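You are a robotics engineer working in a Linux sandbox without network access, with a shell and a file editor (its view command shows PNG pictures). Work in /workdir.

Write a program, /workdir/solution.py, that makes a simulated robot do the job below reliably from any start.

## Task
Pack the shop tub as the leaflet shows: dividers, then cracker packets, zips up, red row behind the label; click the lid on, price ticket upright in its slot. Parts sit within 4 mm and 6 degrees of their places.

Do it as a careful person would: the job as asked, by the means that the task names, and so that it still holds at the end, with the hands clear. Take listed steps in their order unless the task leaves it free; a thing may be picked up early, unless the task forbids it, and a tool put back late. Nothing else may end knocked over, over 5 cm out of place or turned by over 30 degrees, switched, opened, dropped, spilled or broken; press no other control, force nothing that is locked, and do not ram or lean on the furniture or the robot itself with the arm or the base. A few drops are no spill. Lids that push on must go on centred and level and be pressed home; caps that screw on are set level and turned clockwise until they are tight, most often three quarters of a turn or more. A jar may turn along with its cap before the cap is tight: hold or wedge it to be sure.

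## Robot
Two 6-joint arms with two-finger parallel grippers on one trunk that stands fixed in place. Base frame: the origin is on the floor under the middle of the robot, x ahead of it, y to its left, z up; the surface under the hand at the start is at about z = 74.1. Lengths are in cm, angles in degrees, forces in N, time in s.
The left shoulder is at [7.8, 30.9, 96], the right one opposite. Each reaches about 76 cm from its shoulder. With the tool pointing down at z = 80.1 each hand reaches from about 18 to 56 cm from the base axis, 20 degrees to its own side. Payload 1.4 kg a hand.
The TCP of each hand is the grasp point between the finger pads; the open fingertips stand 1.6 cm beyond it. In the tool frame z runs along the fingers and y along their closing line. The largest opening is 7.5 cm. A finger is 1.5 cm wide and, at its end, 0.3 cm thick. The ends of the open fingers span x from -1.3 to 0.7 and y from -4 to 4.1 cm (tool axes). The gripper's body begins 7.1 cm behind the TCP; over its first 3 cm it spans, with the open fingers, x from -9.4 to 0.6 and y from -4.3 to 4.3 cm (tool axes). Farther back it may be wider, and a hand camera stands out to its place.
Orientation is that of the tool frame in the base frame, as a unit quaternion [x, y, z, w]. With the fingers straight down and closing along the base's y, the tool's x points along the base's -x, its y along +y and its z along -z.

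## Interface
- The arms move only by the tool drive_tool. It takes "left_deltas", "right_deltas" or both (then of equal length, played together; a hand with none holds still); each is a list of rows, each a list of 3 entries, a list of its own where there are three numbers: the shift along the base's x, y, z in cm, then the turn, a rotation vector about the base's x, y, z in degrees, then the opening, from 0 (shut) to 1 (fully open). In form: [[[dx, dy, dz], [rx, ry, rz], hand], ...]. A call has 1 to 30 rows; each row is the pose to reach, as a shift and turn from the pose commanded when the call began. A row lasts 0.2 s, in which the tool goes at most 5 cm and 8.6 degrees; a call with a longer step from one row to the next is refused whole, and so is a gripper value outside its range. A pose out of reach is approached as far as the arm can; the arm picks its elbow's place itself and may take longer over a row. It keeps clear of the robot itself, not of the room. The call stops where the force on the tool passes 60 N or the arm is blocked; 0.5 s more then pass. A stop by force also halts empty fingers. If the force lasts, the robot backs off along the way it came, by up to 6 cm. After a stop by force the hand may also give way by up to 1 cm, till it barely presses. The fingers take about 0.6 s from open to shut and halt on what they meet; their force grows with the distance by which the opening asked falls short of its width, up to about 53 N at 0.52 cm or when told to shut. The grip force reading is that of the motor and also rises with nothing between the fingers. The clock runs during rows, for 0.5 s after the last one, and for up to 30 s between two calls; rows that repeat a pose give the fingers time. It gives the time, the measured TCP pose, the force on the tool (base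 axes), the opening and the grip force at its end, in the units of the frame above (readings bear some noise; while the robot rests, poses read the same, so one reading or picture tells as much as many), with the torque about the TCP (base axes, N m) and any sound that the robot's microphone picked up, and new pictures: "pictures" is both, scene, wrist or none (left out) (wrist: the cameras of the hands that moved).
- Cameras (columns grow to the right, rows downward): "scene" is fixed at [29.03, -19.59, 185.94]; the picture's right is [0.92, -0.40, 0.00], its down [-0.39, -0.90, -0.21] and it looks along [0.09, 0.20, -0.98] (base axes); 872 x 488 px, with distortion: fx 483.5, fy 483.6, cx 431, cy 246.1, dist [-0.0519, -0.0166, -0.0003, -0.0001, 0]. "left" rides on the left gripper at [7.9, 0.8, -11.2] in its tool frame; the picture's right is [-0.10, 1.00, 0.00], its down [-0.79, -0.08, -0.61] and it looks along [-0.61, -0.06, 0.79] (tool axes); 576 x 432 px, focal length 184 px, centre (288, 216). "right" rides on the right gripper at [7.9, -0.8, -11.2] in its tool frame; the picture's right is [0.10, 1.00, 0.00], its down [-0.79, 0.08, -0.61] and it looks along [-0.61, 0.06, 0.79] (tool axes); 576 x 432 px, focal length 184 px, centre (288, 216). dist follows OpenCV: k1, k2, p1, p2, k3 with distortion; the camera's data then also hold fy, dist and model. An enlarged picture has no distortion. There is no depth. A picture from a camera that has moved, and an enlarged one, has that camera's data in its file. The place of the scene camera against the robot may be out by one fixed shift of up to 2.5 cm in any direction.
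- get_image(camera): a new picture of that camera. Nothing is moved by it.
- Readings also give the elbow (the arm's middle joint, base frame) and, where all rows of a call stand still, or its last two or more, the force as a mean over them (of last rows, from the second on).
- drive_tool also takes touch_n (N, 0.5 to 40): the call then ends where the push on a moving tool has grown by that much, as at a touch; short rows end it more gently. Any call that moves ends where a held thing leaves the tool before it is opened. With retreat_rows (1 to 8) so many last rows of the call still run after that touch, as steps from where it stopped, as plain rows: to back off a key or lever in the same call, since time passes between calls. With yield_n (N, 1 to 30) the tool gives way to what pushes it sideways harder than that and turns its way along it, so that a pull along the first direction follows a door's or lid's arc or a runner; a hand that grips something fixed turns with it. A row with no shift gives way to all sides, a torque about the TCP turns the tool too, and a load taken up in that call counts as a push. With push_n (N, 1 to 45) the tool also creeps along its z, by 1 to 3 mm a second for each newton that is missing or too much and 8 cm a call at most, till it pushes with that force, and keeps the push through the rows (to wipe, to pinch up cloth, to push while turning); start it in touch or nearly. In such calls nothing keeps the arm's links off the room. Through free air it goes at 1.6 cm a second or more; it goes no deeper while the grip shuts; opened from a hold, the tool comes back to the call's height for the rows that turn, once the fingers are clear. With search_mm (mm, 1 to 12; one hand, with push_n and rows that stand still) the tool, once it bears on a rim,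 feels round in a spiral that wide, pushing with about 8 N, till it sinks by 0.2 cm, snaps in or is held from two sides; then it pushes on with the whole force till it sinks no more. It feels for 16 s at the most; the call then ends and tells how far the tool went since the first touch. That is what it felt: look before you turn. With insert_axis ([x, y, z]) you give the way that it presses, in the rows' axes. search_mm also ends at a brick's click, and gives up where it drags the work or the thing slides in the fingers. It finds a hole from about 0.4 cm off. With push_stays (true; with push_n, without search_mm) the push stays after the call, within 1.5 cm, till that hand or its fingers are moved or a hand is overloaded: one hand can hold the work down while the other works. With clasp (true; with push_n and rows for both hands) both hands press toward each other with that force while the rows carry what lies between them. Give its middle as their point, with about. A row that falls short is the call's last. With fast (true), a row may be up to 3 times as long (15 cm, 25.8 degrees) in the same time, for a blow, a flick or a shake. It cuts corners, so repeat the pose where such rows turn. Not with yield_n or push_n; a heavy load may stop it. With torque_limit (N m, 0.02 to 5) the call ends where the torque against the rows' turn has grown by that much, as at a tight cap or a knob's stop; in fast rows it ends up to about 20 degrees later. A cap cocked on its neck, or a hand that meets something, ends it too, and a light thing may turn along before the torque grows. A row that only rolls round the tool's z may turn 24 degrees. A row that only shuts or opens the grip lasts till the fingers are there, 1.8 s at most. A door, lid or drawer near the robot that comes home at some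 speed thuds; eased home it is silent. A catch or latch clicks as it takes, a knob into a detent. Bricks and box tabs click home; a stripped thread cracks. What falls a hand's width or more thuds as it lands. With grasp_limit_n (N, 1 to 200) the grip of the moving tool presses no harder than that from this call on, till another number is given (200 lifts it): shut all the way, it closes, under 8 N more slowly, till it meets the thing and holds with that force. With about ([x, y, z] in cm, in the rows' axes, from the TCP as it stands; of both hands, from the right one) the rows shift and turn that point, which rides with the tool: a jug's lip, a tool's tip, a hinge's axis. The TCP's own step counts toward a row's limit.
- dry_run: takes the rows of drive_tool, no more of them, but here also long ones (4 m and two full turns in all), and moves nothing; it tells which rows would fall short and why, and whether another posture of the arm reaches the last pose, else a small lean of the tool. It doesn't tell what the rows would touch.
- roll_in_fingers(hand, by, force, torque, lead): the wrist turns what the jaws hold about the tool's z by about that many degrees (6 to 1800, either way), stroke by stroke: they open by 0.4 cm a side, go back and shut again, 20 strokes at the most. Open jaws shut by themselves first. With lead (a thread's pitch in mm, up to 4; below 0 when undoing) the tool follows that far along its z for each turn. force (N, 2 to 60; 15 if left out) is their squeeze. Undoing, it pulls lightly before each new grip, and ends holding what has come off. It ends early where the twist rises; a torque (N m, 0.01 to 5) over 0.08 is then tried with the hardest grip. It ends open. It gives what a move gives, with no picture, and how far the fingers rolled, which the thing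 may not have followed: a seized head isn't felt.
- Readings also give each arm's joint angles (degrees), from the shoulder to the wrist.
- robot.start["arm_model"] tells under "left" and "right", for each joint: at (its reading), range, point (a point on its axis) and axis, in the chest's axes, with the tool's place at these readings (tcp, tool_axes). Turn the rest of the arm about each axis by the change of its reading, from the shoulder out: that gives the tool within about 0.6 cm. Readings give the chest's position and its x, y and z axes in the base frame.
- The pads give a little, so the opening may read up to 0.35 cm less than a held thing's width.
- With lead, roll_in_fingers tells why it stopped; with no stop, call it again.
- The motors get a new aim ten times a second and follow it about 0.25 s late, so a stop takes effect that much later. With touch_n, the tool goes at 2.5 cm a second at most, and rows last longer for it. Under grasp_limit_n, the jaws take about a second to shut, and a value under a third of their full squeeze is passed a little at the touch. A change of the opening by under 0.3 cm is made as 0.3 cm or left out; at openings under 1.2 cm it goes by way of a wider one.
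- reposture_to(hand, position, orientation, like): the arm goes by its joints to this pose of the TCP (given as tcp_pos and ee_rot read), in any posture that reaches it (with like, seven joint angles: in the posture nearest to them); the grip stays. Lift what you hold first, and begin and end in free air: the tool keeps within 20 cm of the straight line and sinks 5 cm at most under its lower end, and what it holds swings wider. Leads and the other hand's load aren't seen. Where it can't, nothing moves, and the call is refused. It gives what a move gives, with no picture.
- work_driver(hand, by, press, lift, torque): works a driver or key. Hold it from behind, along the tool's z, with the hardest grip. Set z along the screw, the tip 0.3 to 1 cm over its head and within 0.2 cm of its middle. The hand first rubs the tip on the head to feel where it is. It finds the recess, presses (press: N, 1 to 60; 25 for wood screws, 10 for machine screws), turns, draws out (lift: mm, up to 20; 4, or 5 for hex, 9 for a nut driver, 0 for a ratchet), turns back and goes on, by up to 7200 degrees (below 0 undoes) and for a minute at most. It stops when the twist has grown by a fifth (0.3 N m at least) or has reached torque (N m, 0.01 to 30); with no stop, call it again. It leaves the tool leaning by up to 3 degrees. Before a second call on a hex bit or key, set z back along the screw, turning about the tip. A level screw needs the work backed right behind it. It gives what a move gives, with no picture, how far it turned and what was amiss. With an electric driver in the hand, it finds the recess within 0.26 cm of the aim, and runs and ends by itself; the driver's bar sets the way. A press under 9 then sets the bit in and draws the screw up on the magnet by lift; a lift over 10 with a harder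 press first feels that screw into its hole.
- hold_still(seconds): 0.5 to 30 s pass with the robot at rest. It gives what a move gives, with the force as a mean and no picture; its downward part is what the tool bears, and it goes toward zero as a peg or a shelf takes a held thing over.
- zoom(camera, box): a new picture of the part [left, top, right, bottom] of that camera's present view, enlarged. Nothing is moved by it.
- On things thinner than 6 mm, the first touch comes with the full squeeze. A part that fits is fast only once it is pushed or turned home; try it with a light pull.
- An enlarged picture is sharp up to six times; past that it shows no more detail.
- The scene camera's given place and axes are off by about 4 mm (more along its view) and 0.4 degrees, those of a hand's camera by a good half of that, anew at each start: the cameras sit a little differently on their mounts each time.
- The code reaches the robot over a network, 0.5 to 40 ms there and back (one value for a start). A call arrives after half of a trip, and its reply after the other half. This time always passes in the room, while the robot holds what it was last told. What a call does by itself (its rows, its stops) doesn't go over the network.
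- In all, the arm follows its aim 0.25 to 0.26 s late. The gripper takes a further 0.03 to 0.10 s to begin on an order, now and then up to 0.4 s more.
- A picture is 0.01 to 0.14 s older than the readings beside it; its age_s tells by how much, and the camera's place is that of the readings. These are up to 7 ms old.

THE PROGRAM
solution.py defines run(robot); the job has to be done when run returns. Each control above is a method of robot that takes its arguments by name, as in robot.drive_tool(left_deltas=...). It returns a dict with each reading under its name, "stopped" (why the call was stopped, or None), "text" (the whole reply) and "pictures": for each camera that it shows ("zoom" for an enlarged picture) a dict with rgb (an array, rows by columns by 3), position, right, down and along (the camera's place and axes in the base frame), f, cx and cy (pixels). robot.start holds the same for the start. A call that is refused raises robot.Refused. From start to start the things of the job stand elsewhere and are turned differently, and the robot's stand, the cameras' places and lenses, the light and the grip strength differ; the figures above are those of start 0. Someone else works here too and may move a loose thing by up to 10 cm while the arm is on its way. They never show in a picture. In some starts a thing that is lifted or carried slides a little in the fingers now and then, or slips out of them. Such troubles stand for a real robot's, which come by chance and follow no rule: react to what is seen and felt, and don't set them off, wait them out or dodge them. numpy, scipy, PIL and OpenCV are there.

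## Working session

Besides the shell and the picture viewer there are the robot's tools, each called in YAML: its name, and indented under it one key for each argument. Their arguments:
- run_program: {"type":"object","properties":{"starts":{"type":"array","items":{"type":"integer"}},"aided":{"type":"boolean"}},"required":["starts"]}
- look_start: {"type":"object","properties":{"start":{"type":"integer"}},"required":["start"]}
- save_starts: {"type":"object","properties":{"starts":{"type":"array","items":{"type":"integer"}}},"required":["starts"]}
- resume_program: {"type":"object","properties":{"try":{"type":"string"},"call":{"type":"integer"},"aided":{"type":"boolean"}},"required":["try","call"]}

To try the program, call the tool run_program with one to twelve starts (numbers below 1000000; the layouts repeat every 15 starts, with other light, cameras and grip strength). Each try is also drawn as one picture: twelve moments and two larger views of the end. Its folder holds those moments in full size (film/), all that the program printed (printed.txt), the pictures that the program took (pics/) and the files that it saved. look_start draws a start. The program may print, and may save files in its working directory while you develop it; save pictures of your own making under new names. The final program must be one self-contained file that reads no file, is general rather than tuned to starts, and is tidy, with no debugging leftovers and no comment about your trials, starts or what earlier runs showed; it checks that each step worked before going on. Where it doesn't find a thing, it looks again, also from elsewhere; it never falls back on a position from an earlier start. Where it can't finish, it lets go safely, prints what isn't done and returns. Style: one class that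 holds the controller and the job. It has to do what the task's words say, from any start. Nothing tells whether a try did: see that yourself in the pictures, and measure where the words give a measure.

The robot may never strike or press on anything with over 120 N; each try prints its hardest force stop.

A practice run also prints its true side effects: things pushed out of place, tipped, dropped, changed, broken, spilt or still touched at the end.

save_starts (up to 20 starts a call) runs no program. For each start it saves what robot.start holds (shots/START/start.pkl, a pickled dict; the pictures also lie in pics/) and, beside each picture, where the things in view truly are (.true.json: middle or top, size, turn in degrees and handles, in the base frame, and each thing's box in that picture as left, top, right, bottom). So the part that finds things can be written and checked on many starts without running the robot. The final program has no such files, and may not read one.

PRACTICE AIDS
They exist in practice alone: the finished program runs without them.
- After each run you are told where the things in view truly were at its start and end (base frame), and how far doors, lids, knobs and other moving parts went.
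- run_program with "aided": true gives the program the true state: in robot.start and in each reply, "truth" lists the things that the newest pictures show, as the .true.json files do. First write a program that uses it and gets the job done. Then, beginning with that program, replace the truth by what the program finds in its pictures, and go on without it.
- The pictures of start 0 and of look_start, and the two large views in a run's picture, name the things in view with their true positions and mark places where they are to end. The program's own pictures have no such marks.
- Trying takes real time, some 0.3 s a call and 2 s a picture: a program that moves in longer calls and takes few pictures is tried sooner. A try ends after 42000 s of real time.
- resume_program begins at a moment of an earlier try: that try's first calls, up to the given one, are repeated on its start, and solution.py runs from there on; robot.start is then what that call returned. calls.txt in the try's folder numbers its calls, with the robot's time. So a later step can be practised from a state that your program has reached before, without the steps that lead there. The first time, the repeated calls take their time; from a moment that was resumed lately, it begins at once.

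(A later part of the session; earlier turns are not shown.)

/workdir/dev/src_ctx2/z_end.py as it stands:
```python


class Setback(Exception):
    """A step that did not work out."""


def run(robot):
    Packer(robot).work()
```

```bash
cd /workdir && cat src/e_job.py src/z_end.py
```

```text
    # ------------------------------------------------------------ survey

    def prepare_job(self):
        def upright(length, width, height):
            return -length, length, -width, width, 0, height

        def plate(name, shape, length, height):
            return self.new_thing(name, shape, upright(length, PLATE.half, height), enough=.5, arm=self.left,
                                  bite=-.3, opening=2.1, release=1.2, squeeze=200, rolls=9, show=0)

        self.tub = self.new_thing('tub', tub_model(), upright(TUB.length, TUB.width, TUB.height), enough=.55)
        self.rack = self.new_thing('rack', rack_model(), (-RACK.length, RACK.length, -8.4, 5.9, 0, RACK.height),
                                   [(0, RACK.pitch), (1.5, 0)], enough=.45)
        self.tray = self.new_thing('tray', tray_model(), upright(10.45, 8.85, TRAY.height),
                                   [(0, TRAY.row), (TRAY.pitch, 0)], enough=.42)
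        self.lid = self.new_thing('lid', lid_model(), upright(LID.length, LID.width, LID.top), arm=self.left,
                                  bite=-.1, opening=3., release=3., squeeze=200, rolls=21, show=0)
        self.ticket = plate('ticket', ticket_model(), TICKET.width, TICKET.height)
        self.shorts = [plate('short divider', short_model(), PLATE.short, PLATE.height) for _ in range(2)]
        self.longs = [plate('long divider', long_model(), PLATE.long, PLATE.height) for _ in range(3)]
        self.packets = [self.new_thing('packet', packet_model(), upright(PACKET.width, PACKET.half, PACKET.height),
                                       enough=.4, arm=self.right, bite=1., opening=2.4, release=1., squeeze=12,
                                       rolls=6, show=-45) for _ in range(12)]
        for slot, part in enumerate([self.ticket, *self.shorts, *self.longs], -3):
            part.home = self.rack, shift(0, slot * RACK.pitch, RACK.foot)
            self.assume(part, *part.home, sigmas(.05, .3))
        for k, part in enumerate(self.packets):
            part.home = self.tray, shift((k % 3 - 1) * TRAY.pitch, (k // 3 - 1.5) * TRAY.row, TRAY.foot)
            part.settled = False
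            self.assume(part, *part.home, sigmas(.1, 1.))
        for thing in (self.tub, self.rack, self.tray, self.lid):
            self.assume_standing(thing, shift(-100, 0))
            thing.origin = None
        self.site = None

    def other(self, arm):
        return self.left if arm is self.right else self.right

    def parts_of(self, stand):
        return [part for part in self.things if part.parent is stand]

    def near(self, thing, pose, length, angle):
        return (np.abs(untwist(inverse(pose) @ self.pose(thing))) < sigmas(length, angle)).all()

    def park(self, arm):
        """Takes a hand out of the other's way, to where its camera overlooks the packing place."""
        post = shift(28, 25 * arm.side, 106) @ tool(-34 * arm.side, 42)
        if np.linalg.norm(self.pose(arm)[:3, 3] - post[:3, 3]) > 3:
            self.travel(arm, post, None if self.carried(arm) else 1.2)

    def discover(self, arm, thing, middle, extent, yaws=np.arange(-145, -34, 6.)):
        """Finds a thing somewhere round middle, from one lookout after another."""
        for aside, yaw, pitch, distance in ((0, 0, 20, 42), (8, 20, 25, 38), (-8, -20, 25, 38), (0, 0, 40, 42)):
            point = np.array([middle[0] - 3, middle[1] + aside, ORIGIN[2]])
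            poses = (self.vantage(arm, point, self.bearing(arm, point) / 2 + yaw, pitch + more, 0, distance + more / 2)
                     for more in range(0, 31, 5))
            pose = next((pose for pose in poses if self.height(pose) > 17 and self.reaches(arm, pose)), None)
            if pose is not None:
                self.travel(arm, pose, None if self.carried(arm) else OPEN)
                if self.find(arm, thing, middle, extent, yaws):
                    return
        raise Setback('the %s was not found' % thing.name)

    def overlook(self, arm, thing, yaw, pitch, roll, distance):
        """Takes a camera over a thing, from the side that yaw gives, leaning as the reach asks."""
        point = apply(self.pose(thing), (0, -1, 3))
        bearing = self.bearing(arm, point)
        poses = (self.vantage(arm, point, bearing + yaw, pitch + more * np.cos(yaw * DEG),
                              roll - more * np.sin(yaw * DEG), distance + more / 4) for more in range(0, 31, 5))
        pose = next((pose for pose in poses if self.height(pose) > 15 and self.reaches(arm, pose)), None)
        if pose is not None:
            self.travel(arm, pose)
        return pose is not None

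    def calibrate(self, arm, thing):
        """Looks at a thing from several sides, which brings out the arm's hidden errors."""
        for side in ((0, 25, 0, 30), (60, 10, -15, 27), (0, 5, 15, 28), (-65, 10, 20, 28), (-20, 35, -15, 36)):
            if self.overlook(arm, thing, *side):
                self.locate(arm, thing)

    def sample_tints(self, view):
        """The colour that shines through each packet's shoulder, and on how many px it shows."""
        u, w = np.mgrid[-1.6:1.7:.15, 5.4:7.3:.15].reshape(2, -1)
        picture, samples = np.log(cv2.GaussianBlur(view.rgb, (0, 0), 1.5) + 5), np.zeros((12, 3))
        for sample, packet in zip(samples, self.packets):
            pose = inverse(self.eye(view.arm)) @ self.pose(packet)
            eye = inverse(pose)[:3, 3] - (0, 0, 6.5)
            points = apply(pose, np.c_[u, np.sign(eye[1]) * np.minimum((8.3 - w) / 2.4, .9), w])
            spots = project(view, points)
            clear = ((spots > 2) & (spots < np.array(picture.shape[1::-1]) - 3)).all(1)
            self.cover(view, packet)
            for cover, blocks in view.covers:
                clear &= ~hidden(apply(inverse(cover), points), inverse(cover)[:3, 3], blocks + (-.2, .2))
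            if clear.sum() > 20:
                red, green, blue = picture[tuple(spots[clear].round().astype(int).T[::-1])].T
                facing = max(abs(eye[1]) / np.linalg.norm(eye) - .15, 0)
                sample[:] = np.mean(red - green), np.mean(blue - green), clear.mean() * facing
        return samples

    def sort_packets(self):
        """Tells the packets' colours, three of each, from as many looks as it takes to be sure."""
        arm, tray, names = self.right, self.tray, np.repeat(list(COLOURS), 3)
        wanted = np.array([COLOURS[name] for name in names])
        wanted -= wanted.mean(0)
        looks, doubt = [], 1.
        for yaw, pitch, distance in ((0, 25, 34), (-20, 15, 32), (20, 35, 36), (25, 15, 30), (-25, 30, 34)):
            facing = heading(self.pose(tray)) + 90 - self.bearing(arm, self.pose(tray)[:3, 3])
            if self.overlook(arm, tray, facing + yaw, pitch, 0, distance):
                self.locate(arm, tray)
                shoulders = [apply(self.pose(packet), (0, 0, 7)) for packet in self.packets]
                looks.append(self.sample_tints(self.photograph(arm, shoulders, 3.)))
            if len(looks) < 3:
                continue
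            samples, weights, tints = np.array(looks)[..., :2], np.array(looks)[..., 2:] + 1e-6, np.zeros((12, 2))
            for _ in range(8):
                casts = ((samples - tints) * weights).sum(1, keepdims=True) / weights.sum(1, keepdims=True)
                tints = ((samples - casts) * weights).sum(0) / weights.sum(0)
            tints = (tints - tints.mean(0)) * wanted.std() / tints.std(0).mean()
            costs = np.square(tints[:, None] - wanted).sum(2)
            rows, chosen = linear_sum_assignment(costs)
            doubt = costs[rows, chosen].sum() / np.square(wanted).sum()
            for packet, name in zip(self.packets, names[chosen]):
                packet.name = name + ' packet'
            if (names[costs.argmin(1)] == names[chosen]).all() and weights.sum(0).min() > .2:
                break
        if doubt > .4:
            raise Setback('the packets\' colours could not be told')

    def survey(self):
        for arm in self.arms:
            self.park(arm)
        self.discover(self.right, self.tray, (50, -27), (14, 22))
        self.calibrate(self.right, self.tray)
        self.sort_packets()
        self.discover(self.right, self.tub, (55, 0), (12, 20))
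        self.park(self.right)
        self.discover(self.left, self.rack, (50, 32), (16, 24))
        self.calibrate(self.left, self.rack)
        self.discover(self.left, self.lid, (70, 35), (17, 21))
        self.discover(self.left, self.tub, (55, 0), (12, 20))

    def locate(self, arm, thing, *beside):
        """Looks at a standing thing again, and at those beside; searches for it if it is no longer where it was."""
        view = self.photograph(arm, self.extent(thing, *beside))
        if self.track(view, thing):
            for other in beside:
                self.track(view, other)
            return
        pose = self.pose(thing)
        around = pose[:2, 3], (12, 12), heading(pose) + SWING
        if not self.find(arm, thing, *around):
            self.discover(arm, thing, *around)

    # ------------------------------------------------------------ shifting things on the table

    def approach(self, arm, stand, choose, rise, opening):
        """Hovers over the grasp that choose() gives in the frame of stand, until a look confirms it."""
        for _ in range(5):
            grasp = choose()
            if grasp is None:
                raise OutOfReach('the %s is out of reach' % stand.name)
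            before = self.pose(stand) @ grasp
            self.travel(arm, self.above(arm, before, rise), opening)
            hover = self.pose(arm)
            self.locate(arm, stand)
            moved = untwist(inverse(before) @ self.pose(stand) @ grasp) / sigmas(1, 6)
            stayed = np.linalg.norm(self.pose(arm)[:3, 3] - hover[:3, 3]) < 1.5
            if np.linalg.norm(moved) < 1 and stayed and self.reaches(arm, self.pose(stand) @ grasp):
                return grasp
        raise Setback('the %s does not stay in its place' % stand.name)

    def descend(self, arm, target, touch=12):
        """Comes down on a pose from straight above; returns by how much it was stopped short."""
        over = shift(z=2.5) @ target
        self.glide(arm, over if self.reaches(arm, over) else self.above(arm, target, 2.5))
        self.glide(arm, target, touch_n=touch)
        if self.pose(arm)[2, 3] < target[2, 3] - .15:
            self.glide(arm, target)
        return self.pose(arm)[2, 3] - target[2, 3]

    def berth(self, stand, *poses):
        """How far a stand would stay from the other things on its way through the poses."""
        points = box_points(stand.hull)
        way = [blend(a, b, part) for a, b in zip(poses, poses[1:]) for part in np.linspace(.15, 1, 7)] or poses
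        return self.room(np.vstack([apply(pose, points) for pose in way]), stand, *self.parts_of(stand)).min()

    def first_grip(self, arm, stand, grasps, opening, *poses):
        """The first grasp that the arm reaches with the stand at each pose, clear of the other things."""
        probes = self.probes(arm, opening)
        for grasp in grasps:
            if (all(self.reaches(arm, pose @ grasp, shift(z=1.5) @ pose @ grasp) for pose in poses)
                    and self.headroom(apply(poses[0] @ grasp, probes), stand) > .15):
                return grasp
        return None

    def slide(self, arm, stand, goal, grasps, opening):
        """Takes a stand by a wall and slides it to goal, round whatever is in the way."""
        self.park(self.other(arm))
        grasp = self.approach(arm, stand, lambda: self.first_grip(arm, stand, grasps, opening, self.pose(stand), goal),
                              max(12 - grasps[0][2, 3], 5), opening)
        start = self.pose(stand)
        if self.descend(arm, start @ grasp) > .5:
            self.lift(arm, 3, 7)
            return
        detours = [blend(start, goal, .5)] + [shift(x, y) @ blend(start, goal, part) for part in (0, .5)
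                                               for x in (-3, -7) for y in (0, -3, 3)]
        detour = max((pose for pose in detours if self.reaches(arm, pose @ grasp)),
                     key=lambda pose: min(self.berth(stand, start, pose, goal), 1.5), default=start)
        self.set_grip(arm, 0, grasp_limit_n=30)
        with suppress(Slipped):
            self.glide(arm, *(shift(z=.3) @ pose @ grasp for pose in (start, detour, goal)), goal @ grasp, pace=1.)
        self.set_grip(arm, opening)
        self.assume_standing(stand, self.pose(arm) @ inverse(grasp), 1., 6.)
        self.lift(arm, 3, 9)
        self.locate(arm, stand)

    def fetch_tub(self):
        """Brings the tub to a place where both hands reach all of it."""
        tub = self.tub
        if self.site is None:
            self.site = max((self.pose(None) @ shift(x, y) @ turn(W, -90) for x in (37, 35.5, 34) for y in (-1, 1, -3)),
                            key=lambda pose: min(self.berth(tub, pose), 3.5))
        for _ in range(4):
            if self.near(tub, self.site, 1.5, 7):
                return
            depth = -.3 if any(part.arm is self.right for part in self.parts_of(tub)) else .7
            options = []
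            for arm in self.arms:
                grasps = [shift(-arm.side * (TUB.length - .1), v, TUB.height - depth) @ tool(90, pitch)
                          for pitch in range(15, 51, 5) for v in (0, -TUB.row)]
                if self.lid.parent is tub:
                    grasps = [shift(z=LID.seat + LID.top) @ tool(flip, pitch) for pitch in (15, 30) for flip in (0, 180)]
                grasp = self.first_grip(arm, tub, grasps, 2.6, shift(1.) @ self.pose(tub), self.site)
                if grasp is not None and not self.carried(arm):
                    options.append((grasp[2, 2], arm, grasps))
            if not options:
                raise Setback('the tub is out of reach')
            _, arm, grasps = min(options, key=lambda option: option[0])
            with suppress(OutOfReach):
                self.slide(arm, tub, self.site, grasps, 2.6)
                self.locate(self.other(arm), tub)
        raise Setback('the tub could not be brought to the packing place')

    def slide_tray(self, goal):
        """Slides the tray by the front wall of an empty pocket."""
        pockets = [packet.home[1] for packet in self.packets if packet.parent is not self.tray]
        grasps = [pocket @ shift(u, -1.38, TRAY.height - TRAY.foot - .2) @ tool(flip, pitch)
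                  for pocket in pockets for flip, u in ((180, 1.5), (0, -1.5), (0, 0)) for pitch in (15, 25)]
        self.slide(self.right, self.tray, goal, grasps, 1.8)

    def bring_tray(self):
        """Slides the tray as little as it takes to have all its packets within reach."""
        tray, arm = self.tray, self.right
        start = self.pose(tray)
        tray.origin = start if tray.origin is None else tray.origin
        tops = [packet.home[1] @ shift(z=PACKET.height + 6) for packet in self.parts_of(tray)]

< truncated lines 259-270 >
...f.pose(self.rack) if self.rack.origin is None else self.rack.origin
        self.slide(self.left, self.rack, goal, grasps, 2.1)

    def drag_lid(self, way, v, opening, tilts):
        """Draws the lid over the table by its ridge, with the outer fingertip pressed down at v."""
        arm, lid = self.left, self.lid
        grasps = [shift(0, v, LID.top + .5) @ tool(flip, pitch, out * tilt) @ shift(0, -out * opening / 2, -1.6)
                  for tilt in tilts for pitch in (15, 25, 5, 35) for flip, out in ((0, 1), (180, -1))]

        def choose():
            return self.first_grip(arm, lid, grasps, opening, self.pose(lid), shift(*way) @ self.pose(lid))

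        grasp = self.approach(arm, lid, choose, 4., opening)
        self.glide(arm, self.pose(lid) @ grasp @ shift(z=-1.5), self.pose(lid) @ grasp, pace=.8)
        self.press(arm, 3)
        start = self.pose(arm)
        self.glide(arm, shift(*way) @ start, pace=.6, wait=1, push_n=3, insert_axis=[0, 0, -1])
        self.assume_standing(lid, shift(*(self.pose(arm) - start)[:2, 3]) @ self.pose(lid), 1.2, 7.)
        self.glide(arm, self.pose(arm) @ shift(z=-1), pace=.6)
        self.lift(arm, 2, 7)
        self.locate(arm, lid)

    def bring_lid(self):
        """Draws the lid in until its ridge can be taken, and the rack too where that is in the way."""
        lid, arm = self.lid, self.left
        for _ in range(10):
            pose = self.pose(lid)
            inward = -turn(W, self.bearing(arm, pose[:3, 3]))[:3, 0]
            ways = np.arange(0, 26.)
            rolls = [self.least_roll(lid, shift(*way * inward) @ pose) for way in ways]
            free = next((way - 1 for way in ways[1:] if self.berth(lid, shift(*way * inward) @ pose) < 1.2), ways[-1])
            enough, easy = (next((way for way, roll in zip(ways, rolls) if roll <= most), ways[-1])
                            for most in (lid.rolls - 3, 6))
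            if rolls[0] <= 9 or (rolls[0] <= lid.rolls and free < 3):
                return
            if free < enough:
                self.slide_rack(shift(*min(easy - free + 1, 12) * inward) @ self.pose(self.rack))
                continue
            try:
                self.drag_lid(min(easy, free, 10) * inward, 1.5, 0., range(10, 46, 5))
            except OutOfReach:
                self.drag_lid(min(easy, free, 6) * inward, .35, 1.55, (54, 58))
        raise Setback('the lid could not be drawn within reach')

    # ------------------------------------------------------------ taking and setting parts

    def grasps(self, part, pose):
        """The reachable grasps on the top of a part at this pose, those with the least roll first."""
        arm, top = part.arm, shift(z=part.hull[2, 1] + part.bite)
        for roll in range(0, part.rolls + 1, 3):
            for flip in (0, 180)[::arm.side]:
                outward = np.sign((pose @ tool(flip))[:2, 1] @ turn(W, self.bearing(arm, pose[:3, 3]))[:2, 0])
                for pitch in (15, 20, 25, 10):
                    grasp = top @ tool(flip, pitch, outward * roll)
                    if (self.reaches(arm, pose @ grasp, shift(z=2) @ pose @ grasp)
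                            and self.raised(arm, pose @ grasp, 7) is not None):
                        yield roll, grasp, top @ tool(flip, pitch)

    def least_roll(self, part, pose):
        return next(self.grasps(part, pose), (90,))[0]

    def facing(self, part, pose, grasp):
        """The way round, of the two that look alike, in which the arm can hold a part at this pose."""
        return next((half for half in (np.eye(4), turn(W, 180)) if self.reaches(part.arm, pose @ half @ grasp)), None)

    def take(self, part, hover):
        """Takes a part by its top, in a way that lets the arm bring it to hover in the tub's frame."""
        arm, stand = part.arm, part.parent or part

        def choose():
            for _, grasp, held in self.grasps(part, self.pose(part)):
                if self.facing(part, shift(.7) @ self.pose(self.tub) @ hover, held) is not None:
                    part.grasp = held
                    return inverse(self.pose(stand)) @ self.pose(part) @ grasp
            return None

        self.park(self.other(arm))
        grasp = self.approach(arm, stand, choose, 5., part.opening)
        part.source = self.pose(part)
        if self.descend(arm, self.pose(stand) @ grasp) < .45:
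            self.set_grip(arm, 0, grasp_limit_n=part.squeeze)
            if arm.width > EMPTY:
                part.settled = False
                self.assume(part, arm, inverse(part.grasp), np.zeros(6))
                self.loosen(part, sigmas((.3, .05, .25), (.7, 1.2, .7)), part.grasp[:3, 3])
                self.lift(arm, 3, 7)
                return True
            self.set_grip(arm, part.opening)
        self.lift(arm, 3, 6)
        return False

    def miss(self, part, goal):
        """How far a part is from goal in the tub's frame: at its foot, or at its middle once it is let go."""
        middle = shift(z=part.hull[2, 1] / 2 * (part.parent is self.tub))
        return np.abs(untwist(inverse(self.pose(self.tub) @ goal @ middle) @ self.pose(part) @ middle))

    def inspect(self, part):
        """Looks at a part and the tub with both cameras; tells whether either showed the part."""
        seen = False
        for eye in (self.other(part.arm), part.arm):
            view = self.photograph(eye, self.extent(self.tub, part), 1.)
            self.track(view, self.tub)
            if part.arm is self.left or self.height(self.pose(part)) > TUB.height - 1:
                seen |= self.track(view, part)
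        return seen

    def bring(self, part, goal, **options):
        return self.glide(part.arm, self.pose(self.tub) @ goal @ inverse(self.in_hand(part)), **options)

    def carry(self, part, place, rise):
        """Takes a part and carries it to rise above its place; returns the place as the part faces."""
        arm, tub = part.arm, self.tub
        for _ in range(6):
            if part.parent is not arm and not self.take(part, shift(z=rise + .5) @ place):
                continue
            before = self.pose(tub)
            half = self.facing(part, before @ shift(z=rise + .5) @ place, inverse(self.in_hand(part)))
            if half is not None:
                hover = shift(z=rise + .5) @ place @ half
                self.travel(arm, before @ hover @ inverse(self.in_hand(part)))
                if part.show:
                    self.bring(part, hover @ turn(W, part.show))
            self.locate(self.other(arm), tub, part)
            if half is not None and np.linalg.norm((self.pose(tub) - before)[:2, 3]) < 1.5:
                return place @ half
            self.fetch_tub()
        raise Setback('the %s could not be taken' % part.name)

    def lower(self, part, place, stages, slack):
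        """Lowers a held part, setting it straight at each (rise, tolerance); tells whether it got to its place."""
        for rise, tolerance in stages:
            for _ in range(4):
                self.bring(part, shift(z=rise) @ place, touch_n=8)
                self.inspect(part)
                miss = self.miss(part, shift(z=rise) @ place)
                if (miss < tolerance).all() or miss[2] > .7:
                    break
            if part.arm.width < EMPTY:
                raise Slipped('the %s is not in the hand' % part.name)
            if miss[2] > .7:
                return False
        self.bring(part, place, touch_n=8, pace=.4)
        return (self.miss(part, place) < slack).all()

    def let_go(self, part, place):
        arm = part.arm
        self.relax(arm)
        self.set_grip(arm, part.release)
        self.assume(part, self.tub, place, sigmas((.15, .1, .3), (1.5, 2, 1)))
        self.lift(arm, 5, 8)

    def recover(self, part, place):
        """Looks for a part that has left the fingers; if not on the table, it is in its place or back at home."""
        arm, fell = part.arm, self.pose(part)
        spot = self.new_thing(part.name, model(), [0.] * 6, enough=.6, stray=True)
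        self.assume_standing(spot, shift(-100, 0))
        self.assume(part, spot, np.eye(4), sigmas(.03, .3))
        part.settled = True
        self.lift(arm, 3, 6)
        try:
            self.discover(arm, spot, fell[:2, 3], (13, 13), np.arange(-180, 0, 10))
        except Setback:
            nearest = min(((self.tub, place), part.home),
                          key=lambda where: np.linalg.norm((self.pose(where[0]) @ where[1] - fell)[:2, 3]))
            self.assume(part, *nearest, sigmas(.15, 1.5))
            part.settled = False

    def insert(self, part, place, stages, slack, fasten=lambda: True):
        """Sets a part into its place in the tub's frame; where it is stopped, it tries a little aside."""
        rise = stages[0][0]
        for aside in ((0, 0), (0, 0), (.15, 0), (-.15, 0), (0, .15), (0, -.15), (.3, 0), (-.3, 0)):
            try:
                goal = self.carry(part, place, rise)
                if self.lower(part, goal @ shift(*aside), stages, slack) and fasten():
                    self.let_go(part, goal)
                    self.inspect(part)
                    if (self.miss(part, goal) < slack).all():
                        return
                else:
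                    self.relax(part.arm)
                    self.bring(part, shift(z=rise) @ goal)
                    self.jolt(part)
            except Slipped:
                self.recover(part, place)
        raise Setback('the %s does not go into its place' % part.name)

    # ------------------------------------------------------------ the job

    def set_divider(self, plate, place):
        stages = [(TUB.height + .5, sigmas((.12, .2, .4), (2, 1.2, 1.5))),
                  (PLATE.height + .7, sigmas((.1, .1, .4), (2, 1, 1.))), (.6, sigmas((.3, .25, .4), (3, 2, 2)))]
        self.insert(plate, place, stages, sigmas((.35, .35, .3), (5, 2.5, 3)))

    def set_packet(self, row, place):
        waiting = [packet for packet in self.packets if packet.name.startswith(row) and packet.parent is not self.tub]
        packet = min(waiting, key=lambda packet: (packet.parent is self.tray, packet.home[1][1, 3]))
        if packet.parent is self.tray and self.least_roll(packet, shift(.5) @ self.pose(packet)) > packet.rolls:
            self.bring_tray()
        stages = [(TUB.height + .5, sigmas((.2, .2, .5), (2, 2, 3))),
                  (PLATE.height + .7, sigmas((.12, .25, .4), (2, 1.5, 3))), (.8, sigmas((.4, .4, .5), (3, 3, 4)))]
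        self.insert(packet, place, stages, sigmas((.4, .4, .4), (5, 5, 6)))

    def click(self):
        """Presses the lid harder and harder until it is heard to snap on."""
        for force in (15, 25, 35, 45, 45):
            if 'snap' not in self.heard:
                self.press(self.left, force, 12)
        self.loosen(self.tub, sigmas((.8, .8, 0), (0, 0, 3)))
        return 'snap' in self.heard

    def close_lid(self):
        lid, tub = self.lid, self.tub
        if lid.parent is None:
            self.park(self.right)
            self.discover(self.left, lid, self.pose(lid)[:2, 3], (12, 12), heading(self.pose(lid)) + SWING)
            self.bring_lid()
        self.heard = ''
        stages = [(2.5, sigmas((.2, .2, .5), (1.5, 1.5, 1.5))), (.9, sigmas((.1, .1, .25), (.8, .6, .5)))]
        self.insert(lid, shift(z=LID.seat), stages, sigmas((.7, .7, .4), (5, 5, 3)), self.click)
        self.things = [thing for thing in self.things if thing is not lid]
        tub.shape, tub.hull[2, 1] = placed(lid.shape, shift(z=LID.seat)), LID.seat + LID.top
        self.loosen(tub, sigmas((.2, .2, .12), (.1, .1, .5)))

    def set_ticket(self):
        depth = LID.top - LID.floor
        stages = [(depth + 1.2, sigmas((.2, .2, .4), (2, 1.5, 1.5))), (depth + .4, sigmas((.07, .1, .2), (2, 1, .8))),
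                  (.4, sigmas((.3, .25, .4), (3, 3, 3)))]
        self.insert(self.ticket, shift(z=LID.seat + LID.floor), stages, sigmas((.35, .35, .35), (5, 4, 4)))

    def put_back(self, stand, move):
        for _ in range(3):
            if stand.origin is None or self.near(stand, stand.origin, 2, 15):
                return
            move(stand.origin)
        raise Setback('the %s is not back in its place' % stand.name)

    def steps(self):
        floor = shift(z=TUB.floor)
        yield 'finding the things', self.survey
        yield 'fetching the tub', self.fetch_tub
        for plate, u in zip(self.shorts, (TUB.groove, -TUB.groove)):
            yield 'short divider', partial(self.set_divider, plate, floor @ shift(u) @ turn(W, 90))
        for plate, v in zip(self.longs, (TUB.row, 0, -TUB.row)):
            yield 'long divider', partial(self.set_divider, plate, floor @ shift(0, v))
        for row, colour in enumerate(COLOURS):
            for u in (TUB.cell, 0, -TUB.cell):
                yield colour + ' packet', partial(self.set_packet, colour, floor @ shift(u, (row - 1.5) * TUB.row))
        yield 'tray back in its place', partial(self.put_back, self.tray, self.slide_tray)
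        yield 'lid', self.close_lid
        yield 'ticket', self.set_ticket
        yield 'rack back in its place', partial(self.put_back, self.rack, self.slide_rack)
        for arm in self.arms:
            yield arm.name + ' hand clear', partial(self.park, arm)

    def attempt(self, step):
        """Does a step, afresh after a setback; returns the last setback if it never worked."""
        for _ in range(3):
            try:
                return step()
            except (Setback, self.robot.Refused) as trouble:
                setback = trouble
        return setback

    def give_up(self):
        """Sets down what the hands hold where it was taken, and takes them clear."""
        for arm in self.arms:
            part = self.carried(arm)
            with suppress(Setback, self.robot.Refused):
                self.lift(arm, 5, 10)
                if part is not None:
                    target = part.source @ inverse(self.in_hand(part))
                    self.travel(arm, self.above(arm, target, 6))
                    self.descend(arm, target, 6)
                    self.set_grip(arm, part.opening)
                    self.things = [thing for thing in self.things if thing is not part]
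                    self.lift(arm, 3, 8)
                self.park(arm)

    def work(self):
        steps = list(self.steps())
        for count, (_, step) in enumerate(steps):
            setback = self.attempt(step)
            if setback is not None:
                self.give_up()
                print('Stopped: %s. Not done: %s.' % (setback, ', '.join(name for name, _ in steps[count:])))
                return
        print('The tub is packed, its lid is on and the ticket stands in its slot.')


class Setback(Exception):
    """A step that did not work out."""


class OutOfReach(Setback):
    """A thing stands where the hand cannot take it."""


class Slipped(Setback):
    """A thing has left the fingers."""


def run(robot):
    Packer(robot).work()
```

```bash
cd /workdir && sed -n 250,275p src/e_job.py && cat dev/hook.py && cat dev/e1.py && cat dev/e2.py && cat dev/ed.py && cat dev/lg.sh && cat dev/off.py && ls && ls tries 2>/dev/null | tail -30
```

```text
        self.slide(self.right, self.tray, goal, grasps, 1.8)

    def bring_tray(self):
        """Slides the tray as little as it takes to have all its packets within reach."""
        tray, arm = self.tray, self.right
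        start = self.pose(tray)
        tray.origin = start if tray.origin is None else tray.origin
        tops = [packet.home[1] @ shift(z=PACKET.height + 6) for packet in self.parts_of(tray)]

        def fault(way):
            pose = shift(*way) @ start
            far = sum(not any(self.reaches(arm, pose @ top @ tool(flip, 15)) for flip in (180, 0)) for top in tops)
            return 10 * far + 100 * (self.berth(tray, start, pose) < 1.5) + np.hypot(way[0], 1.5 * way[1])

        self.slide_tray(shift(*min(((x, y) for x in range(-12, 1, 2) for y in range(-10, 5, 2)), key=fault)) @ start)

    def slide_rack(self, goal):
        """Slides the rack by a pair of bars from which the divider is gone."""
        grasps = [shift(0, v, RACK.height + .8) @ tool(flip, pitch, out * roll) for roll in (0, 5, 10, 15)
                  for v in (2 * RACK.pitch, 0) for pitch in (15, 25) for flip, out in ((0, 1), (180, -1))]
        self.rack.origin = self.pose(self.rack) if self.rack.origin is None else self.rack.origin
        self.slide(self.left, self.rack, goal, grasps, 2.1)

    def drag_lid(self, way, v, opening, tilts):
        """Draws the lid over the table by its ridge, with the outer fingertip pressed down at v."""
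        arm, lid = self.left, self.lid


# ================================================================ dev hooks
import pickle, time, traceback, os
np.set_printoptions(precision=2, suppress=True, linewidth=200)
def xyz(T): return np.r_[T[:3,3],heading(T)].round(2)
def six(T):
    e=untwist(T); return np.r_[e[:3],e[3:]/DEG].round(2)
def draw(im,view,shape,pose):
    e=visible(view,shape,pose)
    if not len(e): return
    x,n,sc,_=outline(view,e,pose); y,_,q=match(view,e,pose,3)
    for a,b,m,qq,w,s in zip(x,y,n,q,e[:,WEIGHT],sc):
        t=np.array([-m[1],m[0]])*2; c=(0,255,0) if qq>.3*w and np.linalg.norm(a-b)<max(1.2,.05*s) else (0,0,255)
        cv2.line(im,tuple(((a-t)*16).astype(int)),tuple(((a+t)*16).astype(int)),c,1,cv2.LINE_AA,4)
_print=print; _log=[]
def print(*a,**k):
    if not _log: _log.append(open('log.txt','w'))
    _print(*a,file=_log[0],flush=True)
def say(*a): print(*a); _print(*a)
def reshape(s):
    M={'tub':tub_model,'rack':rack_model,'tray':tray_model,'lid':lid_model,'ticket':ticket_model,'short divider':short_model,'long divider':long_model}; C={}
    for t in s.things:
        k=t.name if t.name in M else 'p'
        if k=='tub' and t.hull[2,1]>10: t.shape=placed(lid_model(),shift(z=LID.seat)); continue
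        if k not in C: C[k]=M.get(k,packet_model)()
        t.shape=C[k]
class Dev(Packer):
    n=0; verbose=True
    def state(s):
        return {k:v for k,v in s.__dict__.items() if k not in('robot',)}
    def photograph(s,arm,*a,**k):
        v=Packer.photograph(s,arm,*a,**k); s.n+=1; v.n=s.n
        v.im=v.rgb[:,:,::-1].astype(np.uint8); cv2.imwrite('v%03d.png'%s.n,v.im); v.im=np.clip(255*(v.im/255)**.75,0,255).astype(np.uint8)
        st=s.state(); st['covariance']=st['covariance'].astype(np.float64)
        import gzip; pickle.dump((st,arm.name,v.focal,v.centre),gzip.open('v%03d.pkl'%s.n,'wb',1))
        return v
    def measure(s,view,thing,*a,**k):
        f=Packer.measure(s,view,thing,*a,**k); s._f=f; s._all=getattr(s,'_all',[])[-3:]+[f]; return f
    def track(s,view,thing):
        e0=inverse(s.eye(view.arm))@s.pose(thing); s._all=[]; ok=Packer.track(s,view,thing); A=s._all
        f=s._f if ok else A[0]; s.note(view,thing,f,ok,e0,'JOLT' if ok and f is not A[0] else 'track'); s._all=[]; return ok
    def note(s,view,thing,f,ok,e0,what):
        s.cover(view,thing); draw(view.im,view,s.whole(thing),f.pose); cv2.imwrite('o%03d.jpg'%view.n,view.im)
        f.view=None; s._f=None
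        print('  v%03d %s %s %s %s sc %.2f n %.0f sur %.1f d'%(view.n,view.arm.name[0],what,thing.name,'ok' if ok else 'FAIL',f.score,f.agreed,f.surprise),six(inverse(e0)@f.pose),'f %.0f'%view.focal)
    def update(s,arm,thing,found):
        Packer.update(s,arm,thing,found); s._f=found
    def candidate(s,view,thing,*a,**k):
        t=time.time(); f,p=Packer.candidate(s,view,thing,*a,**k); s.note(view,thing,f,True,f.pose,'cand %.1fs %s'%(time.time()-t,xyz(p))); return f,p
    def read(s,reply):
        Packer.read(s,reply); s.now=reply['time_s']
    def drive(s,arm,path,grip=None,**o):
        goal=forward(arm.chain,path[-1])@arm.rest; r=Packer.drive(s,arm,path,grip,**o)
        if s.verbose: print('t%.1f %s'%(s.now,arm.name[0]),s.pose(arm)[:3,3].round(2),'err',np.r_[arm.reading[:3,3]-goal[:3,3],turn_vector(arm.reading[:3,:3]@goal[:3,:3].T)/DEG].round(2),'w',arm.width,'F',arm.force,{k:v for k,v in o.items() if k!='insert_axis'} or '',(r or '')[:75],s.heard)
        return r
    def debug(s,*a): print(*a)
    def miss(s,part,goal):
        m=Packer.miss(s,part,goal); print('   miss',six(inverse(s.pose(s.tub)@goal)@s.pose(part)),'own',s.mean[part.slots]/sigmas(1,1)); return m
    def attempt(s,step):
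        def logged():
            try: return step()
            except Exception as e: print(traceback.format_exc()); say('SETBACK step',s.step,repr(e)); raise
        return Packer.attempt(s,logged)
    def report(s):
        sd=np.sqrt(np.diag(s.covariance))
        print('level',s.mean[s.level],sd[s.level],'scale %.4f %.4f'%(s.mean[s.scale[0]],sd[s.scale[0]]))
        for a in s.arms:
            print(a.name,'off',s.mean[a.offset],sd[a.offset],'base',s.mean[a.base],'seat',s.mean[a.seat]/sigmas(1,1),sd[a.seat]/sigmas(1,1))
        for t in (s.tub,s.rack,s.tray,s.lid): print(t.name,xyz(s.pose(t)))
    def save(s,name):
        pickle.dump(s.state(),open(name+'.pkl','wb')); print('SAVED',name,'t',s.now,'call',s.robot.calls)
    @classmethod
    def load(cls,robot,path):
        s=cls.__new__(cls); s.__dict__.update(pickle.load(open(path,'rb'))); s.robot=robot; reshape(s); s.read(robot.start); return s
class Counting:
    def __init__(s,robot): s.r=robot; s.start=robot.start; s.Refused=robot.Refused; s.calls=0
    def __getattr__(s,k):
        def f(**o): s.calls+=1; return getattr(s.r,k)(**o)
        return f
def resume(robot,run,name):
    import re
    s=Dev.load(robot,'/workdir/runs/%s/%s.pkl'%(run,name))
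    m=re.search(r'SAVED %s t \S+ call (\d+)'%name,open('/workdir/runs/%s/log.txt'%run).read()); robot.calls=int(m.group(1)) if m else 0
    return s
def play(s,first=0,last=99):
    for i,(name,step) in enumerate(s.steps()):
        if first<=i<=last:
            print('=== STEP',i,name); s.step=i
            if s.attempt(step) is not None: s.save('fail'); say('GAVE UP at',i,name); break
            s.save('s%02d'%i)
    s.report(); say('done t %.0f pics %d'%(s.now,s.n))
def run(robot):
    t=time.time(); robot=Counting(robot)
    try: experiment(robot)
    except Exception: print(traceback.format_exc()); say(traceback.format_exc()[-300:])
    say('real %.0f s'%(time.time()-t))
def auto(robot,cls=None):
    import re,glob
    best=None
    for f in sorted(glob.glob('/workdir/runs/*/log.txt')):
        for name,t,c in re.findall(r'SAVED (\w+) t (\S+) call (\d+)',open(f).read()):
            if abs(float(t)-robot.start['time_s'])<3 and os.path.exists(f[:-7]+name+'.pkl'):
                st=pickle.load(open(f[:-7]+name+'.pkl','rb'))
                if 'left' not in st: continue
                d=sum(np.abs(st[a].joints-np.array(robot.start[a+'_joint angles'])[JOINTS]).sum() for a in('left','right'))+abs(float(t)-robot.start['time_s'])*.1
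                if best is None or d<best[0]: best=d,f.split('/')[-2],name
    say('resume',best); s=resume(robot,*best[1:])
    if cls: s.__class__=cls
    fresh=Packer.__new__(Packer); fresh.mean,fresh.covariance=np.zeros(0),np.zeros((0,0)); fresh.left,fresh.right,fresh.things=s.left,s.right,[]; fresh.prepare_job()
    for k,v in fresh.__dict__.items(): s.__dict__.setdefault(k,v)
    for t in s.things:
        f=next(f for f in fresh.things if t.name.endswith(f.name))
        for k,v in f.__dict__.items():
            if k not in t.__dict__ or k in('enough','show','rolls','opening','release','squeeze','bite'): setattr(t,k,v)
    s.resumed=best[2]; return s
class D2(Dev):
    def recover(s,part,place):
        say('SLIP at step',s.step,'t',s.now,xyz(s.pose(part)),'h %.1f'%s.height(s.pose(part))); print(traceback.format_exc()); s.lost=part,place; s.save('slip%d'%s.robot.calls)
        s.robot.get_image(camera='scene')
        Dev.recover(s,part,place); say('  found in',part.parent and part.parent.name,xyz(s.pose(part)),'v',s.n)
def experiment(robot):
    play(D2(robot))
class D3(Dev):
    frac=None
    def drive(s,arm,path,grip=None,**o):
        if s.frac is not None and s.carried(arm) is not None and len(path)>9:
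            k=max(1,int(len(path)*s.frac)); s.frac=None
            if k>12: Dev.drive(s,arm,path[:k-8]); path=path[k-8:]; k=8
            rows=[]
            for i,j in enumerate(path[:k+3]):
                p=forward(arm.chain,j)@arm.rest; rows.append([(p[:3,3]-arm.reading[:3,3]).tolist(),(turn_vector(p[:3,:3]@arm.reading[:3,:3].T)/DEG).tolist(),.25*(i>=k)])
            s.read(s.robot.drive_tool(**{arm.name+'_deltas':rows},pictures='none')); arm.grip=.25
            raise Slipped('x')
        return Dev.drive(s,arm,path,grip,**o)
def experiment(robot):
    s=auto(robot,D3); old=None
    def truth():
        return [(t['name'][:3],*np.round(t['centre'],1).tolist(),round(t['yaw']),round(t['tilt'])) for t in robot.get_image(camera='scene')['truth'] if 'packet' in t['name'] or 'divider' in t['name'] or 'ticket' in t['name']]
    seen=set(truth())
    for part,f in [(s.packets[k],f) for k,f in ((2,.12),(5,.3),(1,.45),(4,.55),(0,.65),(3,.75))]+[(s.shorts[0],.3),(s.shorts[1],.5),(s.longs[0],.6),(s.longs[1],.15),(s.ticket,.45)]:
        s.frac=f
        try: s.carry(part,shift(0,-4.3,.3)@turn(W,90*('short' in part.name)),10.1)
        except Slipped:
            at=xyz(s.pose(part)); at[2]-=s.pose(None)[2,3]; s.assume_standing(part,shift(-100)); s.park(part.arm)
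            now=truth(); say(part.name,f,at,[t for t in now if not any(t[0]==o[0] and np.abs(np.subtract(t[1:4],o[1:4])).max()<.6 for o in seen)]); seen|=set(now)
def sub(p,old,new,count=1):
    s=open(p).read(); assert old in s,(p,old); open(p,'w').write(s.replace(old,new,count))
def between(p,a,b,new):
    s=open(p).read(); i=s.index(a); j=s.index(b,i); open(p,'w').write(s[:i]+new+s[j:])
A,B,C,D,E=('/workdir/src/%s.py'%n for n in ('a_geo','b_shapes','c_vision','d_core','e_job'))
#!/bin/sh
# lg.sh run step from to
awk "/=== STEP $2 /,/=== STEP $(($2+1)) /" /workdir/runs/$1/log.txt | grep -E "^(t[0-9]|  v|   miss|SET|SLIP|#)" | sed -E 's/ err \[[^]]*\]//; s/stopped in row.*/STOP/; s/ +/ /g; s/ f [0-9]+$//; s/[{}'"'"']//g' | sed -n "${3:-1},${4:-999}p" | cut -c1-150
"""offline helpers: import solution (dev build) and load saved views"""
import sys,gzip,pickle,numpy as np,cv2,os
sys.path.insert(0,'/workdir'); sys.path.insert(0,'/workdir/dev')
import types
S=types.ModuleType('S')
import glob
src=''.join(open(f).read() for f in sorted(glob.glob('/workdir/src/*.py')))+open('/workdir/dev/hook.py').read()
exec(compile(src,'solution','exec'),S.__dict__)
S.print=print
globals().update({k:v for k,v in S.__dict__.items() if not k.startswith('__') and k!='print'})
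from tile import tile
def load(run,n):
    st,name,f,c=pickle.load(gzip.open('/workdir/runs/%s/v%03d.pkl'%(run,n)))
    s=Packer.__new__(Packer); s.__dict__.update(st)
    S.reshape(s)
    rgb=cv2.imread('/workdir/runs/%s/v%03d.png'%(run,n))[:,:,::-1].astype(np.float32).copy()
    return s,Record(arm=getattr(s,name),rgb=rgb,focal=f,centre=c,covers=[])
def canvas(v,g=.75): return np.clip(255*(v.rgb[:,:,::-1]/255)**g,0,255).astype(np.uint8).copy()
build.sh
dev
pics
runs
shots
solution.py
src
start0
```

```bash
cd /workdir && ls runs | tr '\n' ' '; df -h . | tail -1; du -sh runs; grep -l SLIP runs/*/log.txt; grep -h "^SLIP" runs/*/log.txt; cat dev/tile.py; grep -A60 "^SLIP" runs/041_start34/log.txt | grep "  v" | head
```

```text
002_start1 003_start4 004_start4 005_start4 006_start4 007_start6 008_start6 009_start0 009_start6 010_start0 011_start0 012_start0 013_start0 014_start0 015_start0 016_start8 017_start8 018_start8 019_start8 020_start8 021_start8 022_start8 023_start12 023_start4 023_start5 024_start4 025_start4 026_start4 027_start4 028_start4 029_start15 029_start16 029_start17 029_start18 029_start21 029_start22 029_start23 029_start24 029_start25 029_start26 029_start28 029_start29 031_start25 032_start18 033_start18 034_start18 035_start18 036_start18 037_start16 038_start25 039_start16 040_start17 041_start12 041_start22 041_start23 041_start24 041_start26 041_start29 041_start30 041_start31 041_start32 041_start33 041_start34 041_start35 /dev/vda        252G  8.2G   73G  11% /
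6.6G	runs
runs/029_start24/log.txt
runs/041_start22/log.txt
runs/041_start23/log.txt
runs/041_start24/log.txt
runs/041_start26/log.txt
runs/041_start34/log.txt
SLIP at step 8 t 380.9 Slipped('a thing slipped out of the right hand')
SLIP at step 2 t 135.7 [37.62  2.52 86.3  -5.6 ] h 12.7
SLIP at step 7 t 328.2 [ 32.82  -7.44  84.47 -91.89] h 10.5
SLIP at step 7 t 334.5 [ 45.09 -44.49  85.24 -65.4 ] h 11.6
SLIP at step 7 t 376.4 [32.72 -7.45 84.19 90.38] h 10.5
SLIP at step 17 t 624.2 [  42.77  -32.36   79.31 -105.33] h 5.7
SLIP at step 18 t 763.7 [43.25  0.52 86.51 72.44] h 12.4
import sys, cv2, numpy as np
def tile(files,out,cols=2,w=None,label=False):
    ims=[cv2.imread(f) if isinstance(f,str) else f for f in files]
    if w: ims=[cv2.resize(i,(w,int(i.shape[0]*w/i.shape[1])),interpolation=cv2.INTER_AREA if w<i.shape[1] else cv2.INTER_CUBIC) for i in ims]
    H=max(i.shape[0] for i in ims); W=max(i.shape[1] for i in ims)
    rows=(len(ims)+cols-1)//cols
    o=np.zeros((rows*H,cols*W,3),np.uint8)
    for k,i in enumerate(ims):
        i=i.copy()
        if label and isinstance(files[k],str): cv2.putText(i,files[k].split('/')[-1][:-4],(4,16),0,0.5,(0,255,255),1)
        o[k//cols*H:k//cols*H+i.shape[0],k%cols*W:k%cols*W+i.shape[1]]=i
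    cv2.imwrite(out,o)
if __name__=='__main__':
    tile(sys.argv[4:],sys.argv[1],int(sys.argv[2]),int(sys.argv[3]) or None,True)
  v223 r cand 0.2s [ 30.51  -7.08  74.07 -90.15] white packet ok sc 0.79 n 8 sur 0.0 d [0. 0. 0. 0. 0. 0.] f 324
  v224 r cand 0.2s [ 30.47  -6.99  74.07 -97.03] white packet ok sc 0.79 n 8 sur 0.0 d [0. 0. 0. 0. 0. 0.] f 737
  v225 r cand 0.2s [  33.5     9.15   74.07 -160.  ] white packet ok sc 0.83 n 5 sur 0.0 d [0. 0. 0. 0. 0. 0.] f 295
  v226 r cand 0.2s [  33.53    9.21   74.07 -160.03] white packet ok sc 0.83 n 5 sur 0.0 d [0. 0. 0. 0. 0. 0.] f 663
  v227 r cand 0.2s [ 30.33  -7.1   74.07 -88.84] white packet ok sc 0.99 n 7 sur 0.0 d [0. 0. 0. 0. 0. 0.] f 368
  v228 r cand 0.5s [  30.4    -6.99   74.07 -102.5 ] white packet ok sc 1.00 n 7 sur 0.0 d [0. 0. 0. 0. 0. 0.] f 737
  v229 r cand 0.2s [ 31.42  -7.46  74.08 -79.42] white packet ok sc 1.00 n 10 sur 0.0 d [0. 0. 0. 0. 0. 0.] f 379
  v230 r cand 0.2s [ 29.33  -7.54  74.07 -78.64] white packet ok sc 1.00 n 10 sur 0.0 d [0. 0. 0. 0. 0. 0.] f 663
  v231 r track tub ok sc 0.97 n 81 sur 0.2 d [-0.06  0.04  0.06  0.09  0.08 -0.03] f 308
  v232 r track tub ok sc 0.98 n 81 sur 0.0 d [-0.03  0.02 -0.    0.02  0.04  0.  ] f 308
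```

```bash
cd /workdir && python3 dev/tile.py /tmp/a.png 2 576 runs/041_start34/v223.png runs/041_start34/v227.png runs/041_start34/v231.png runs/041_start34/v009.png
```

```text
(no output)
```

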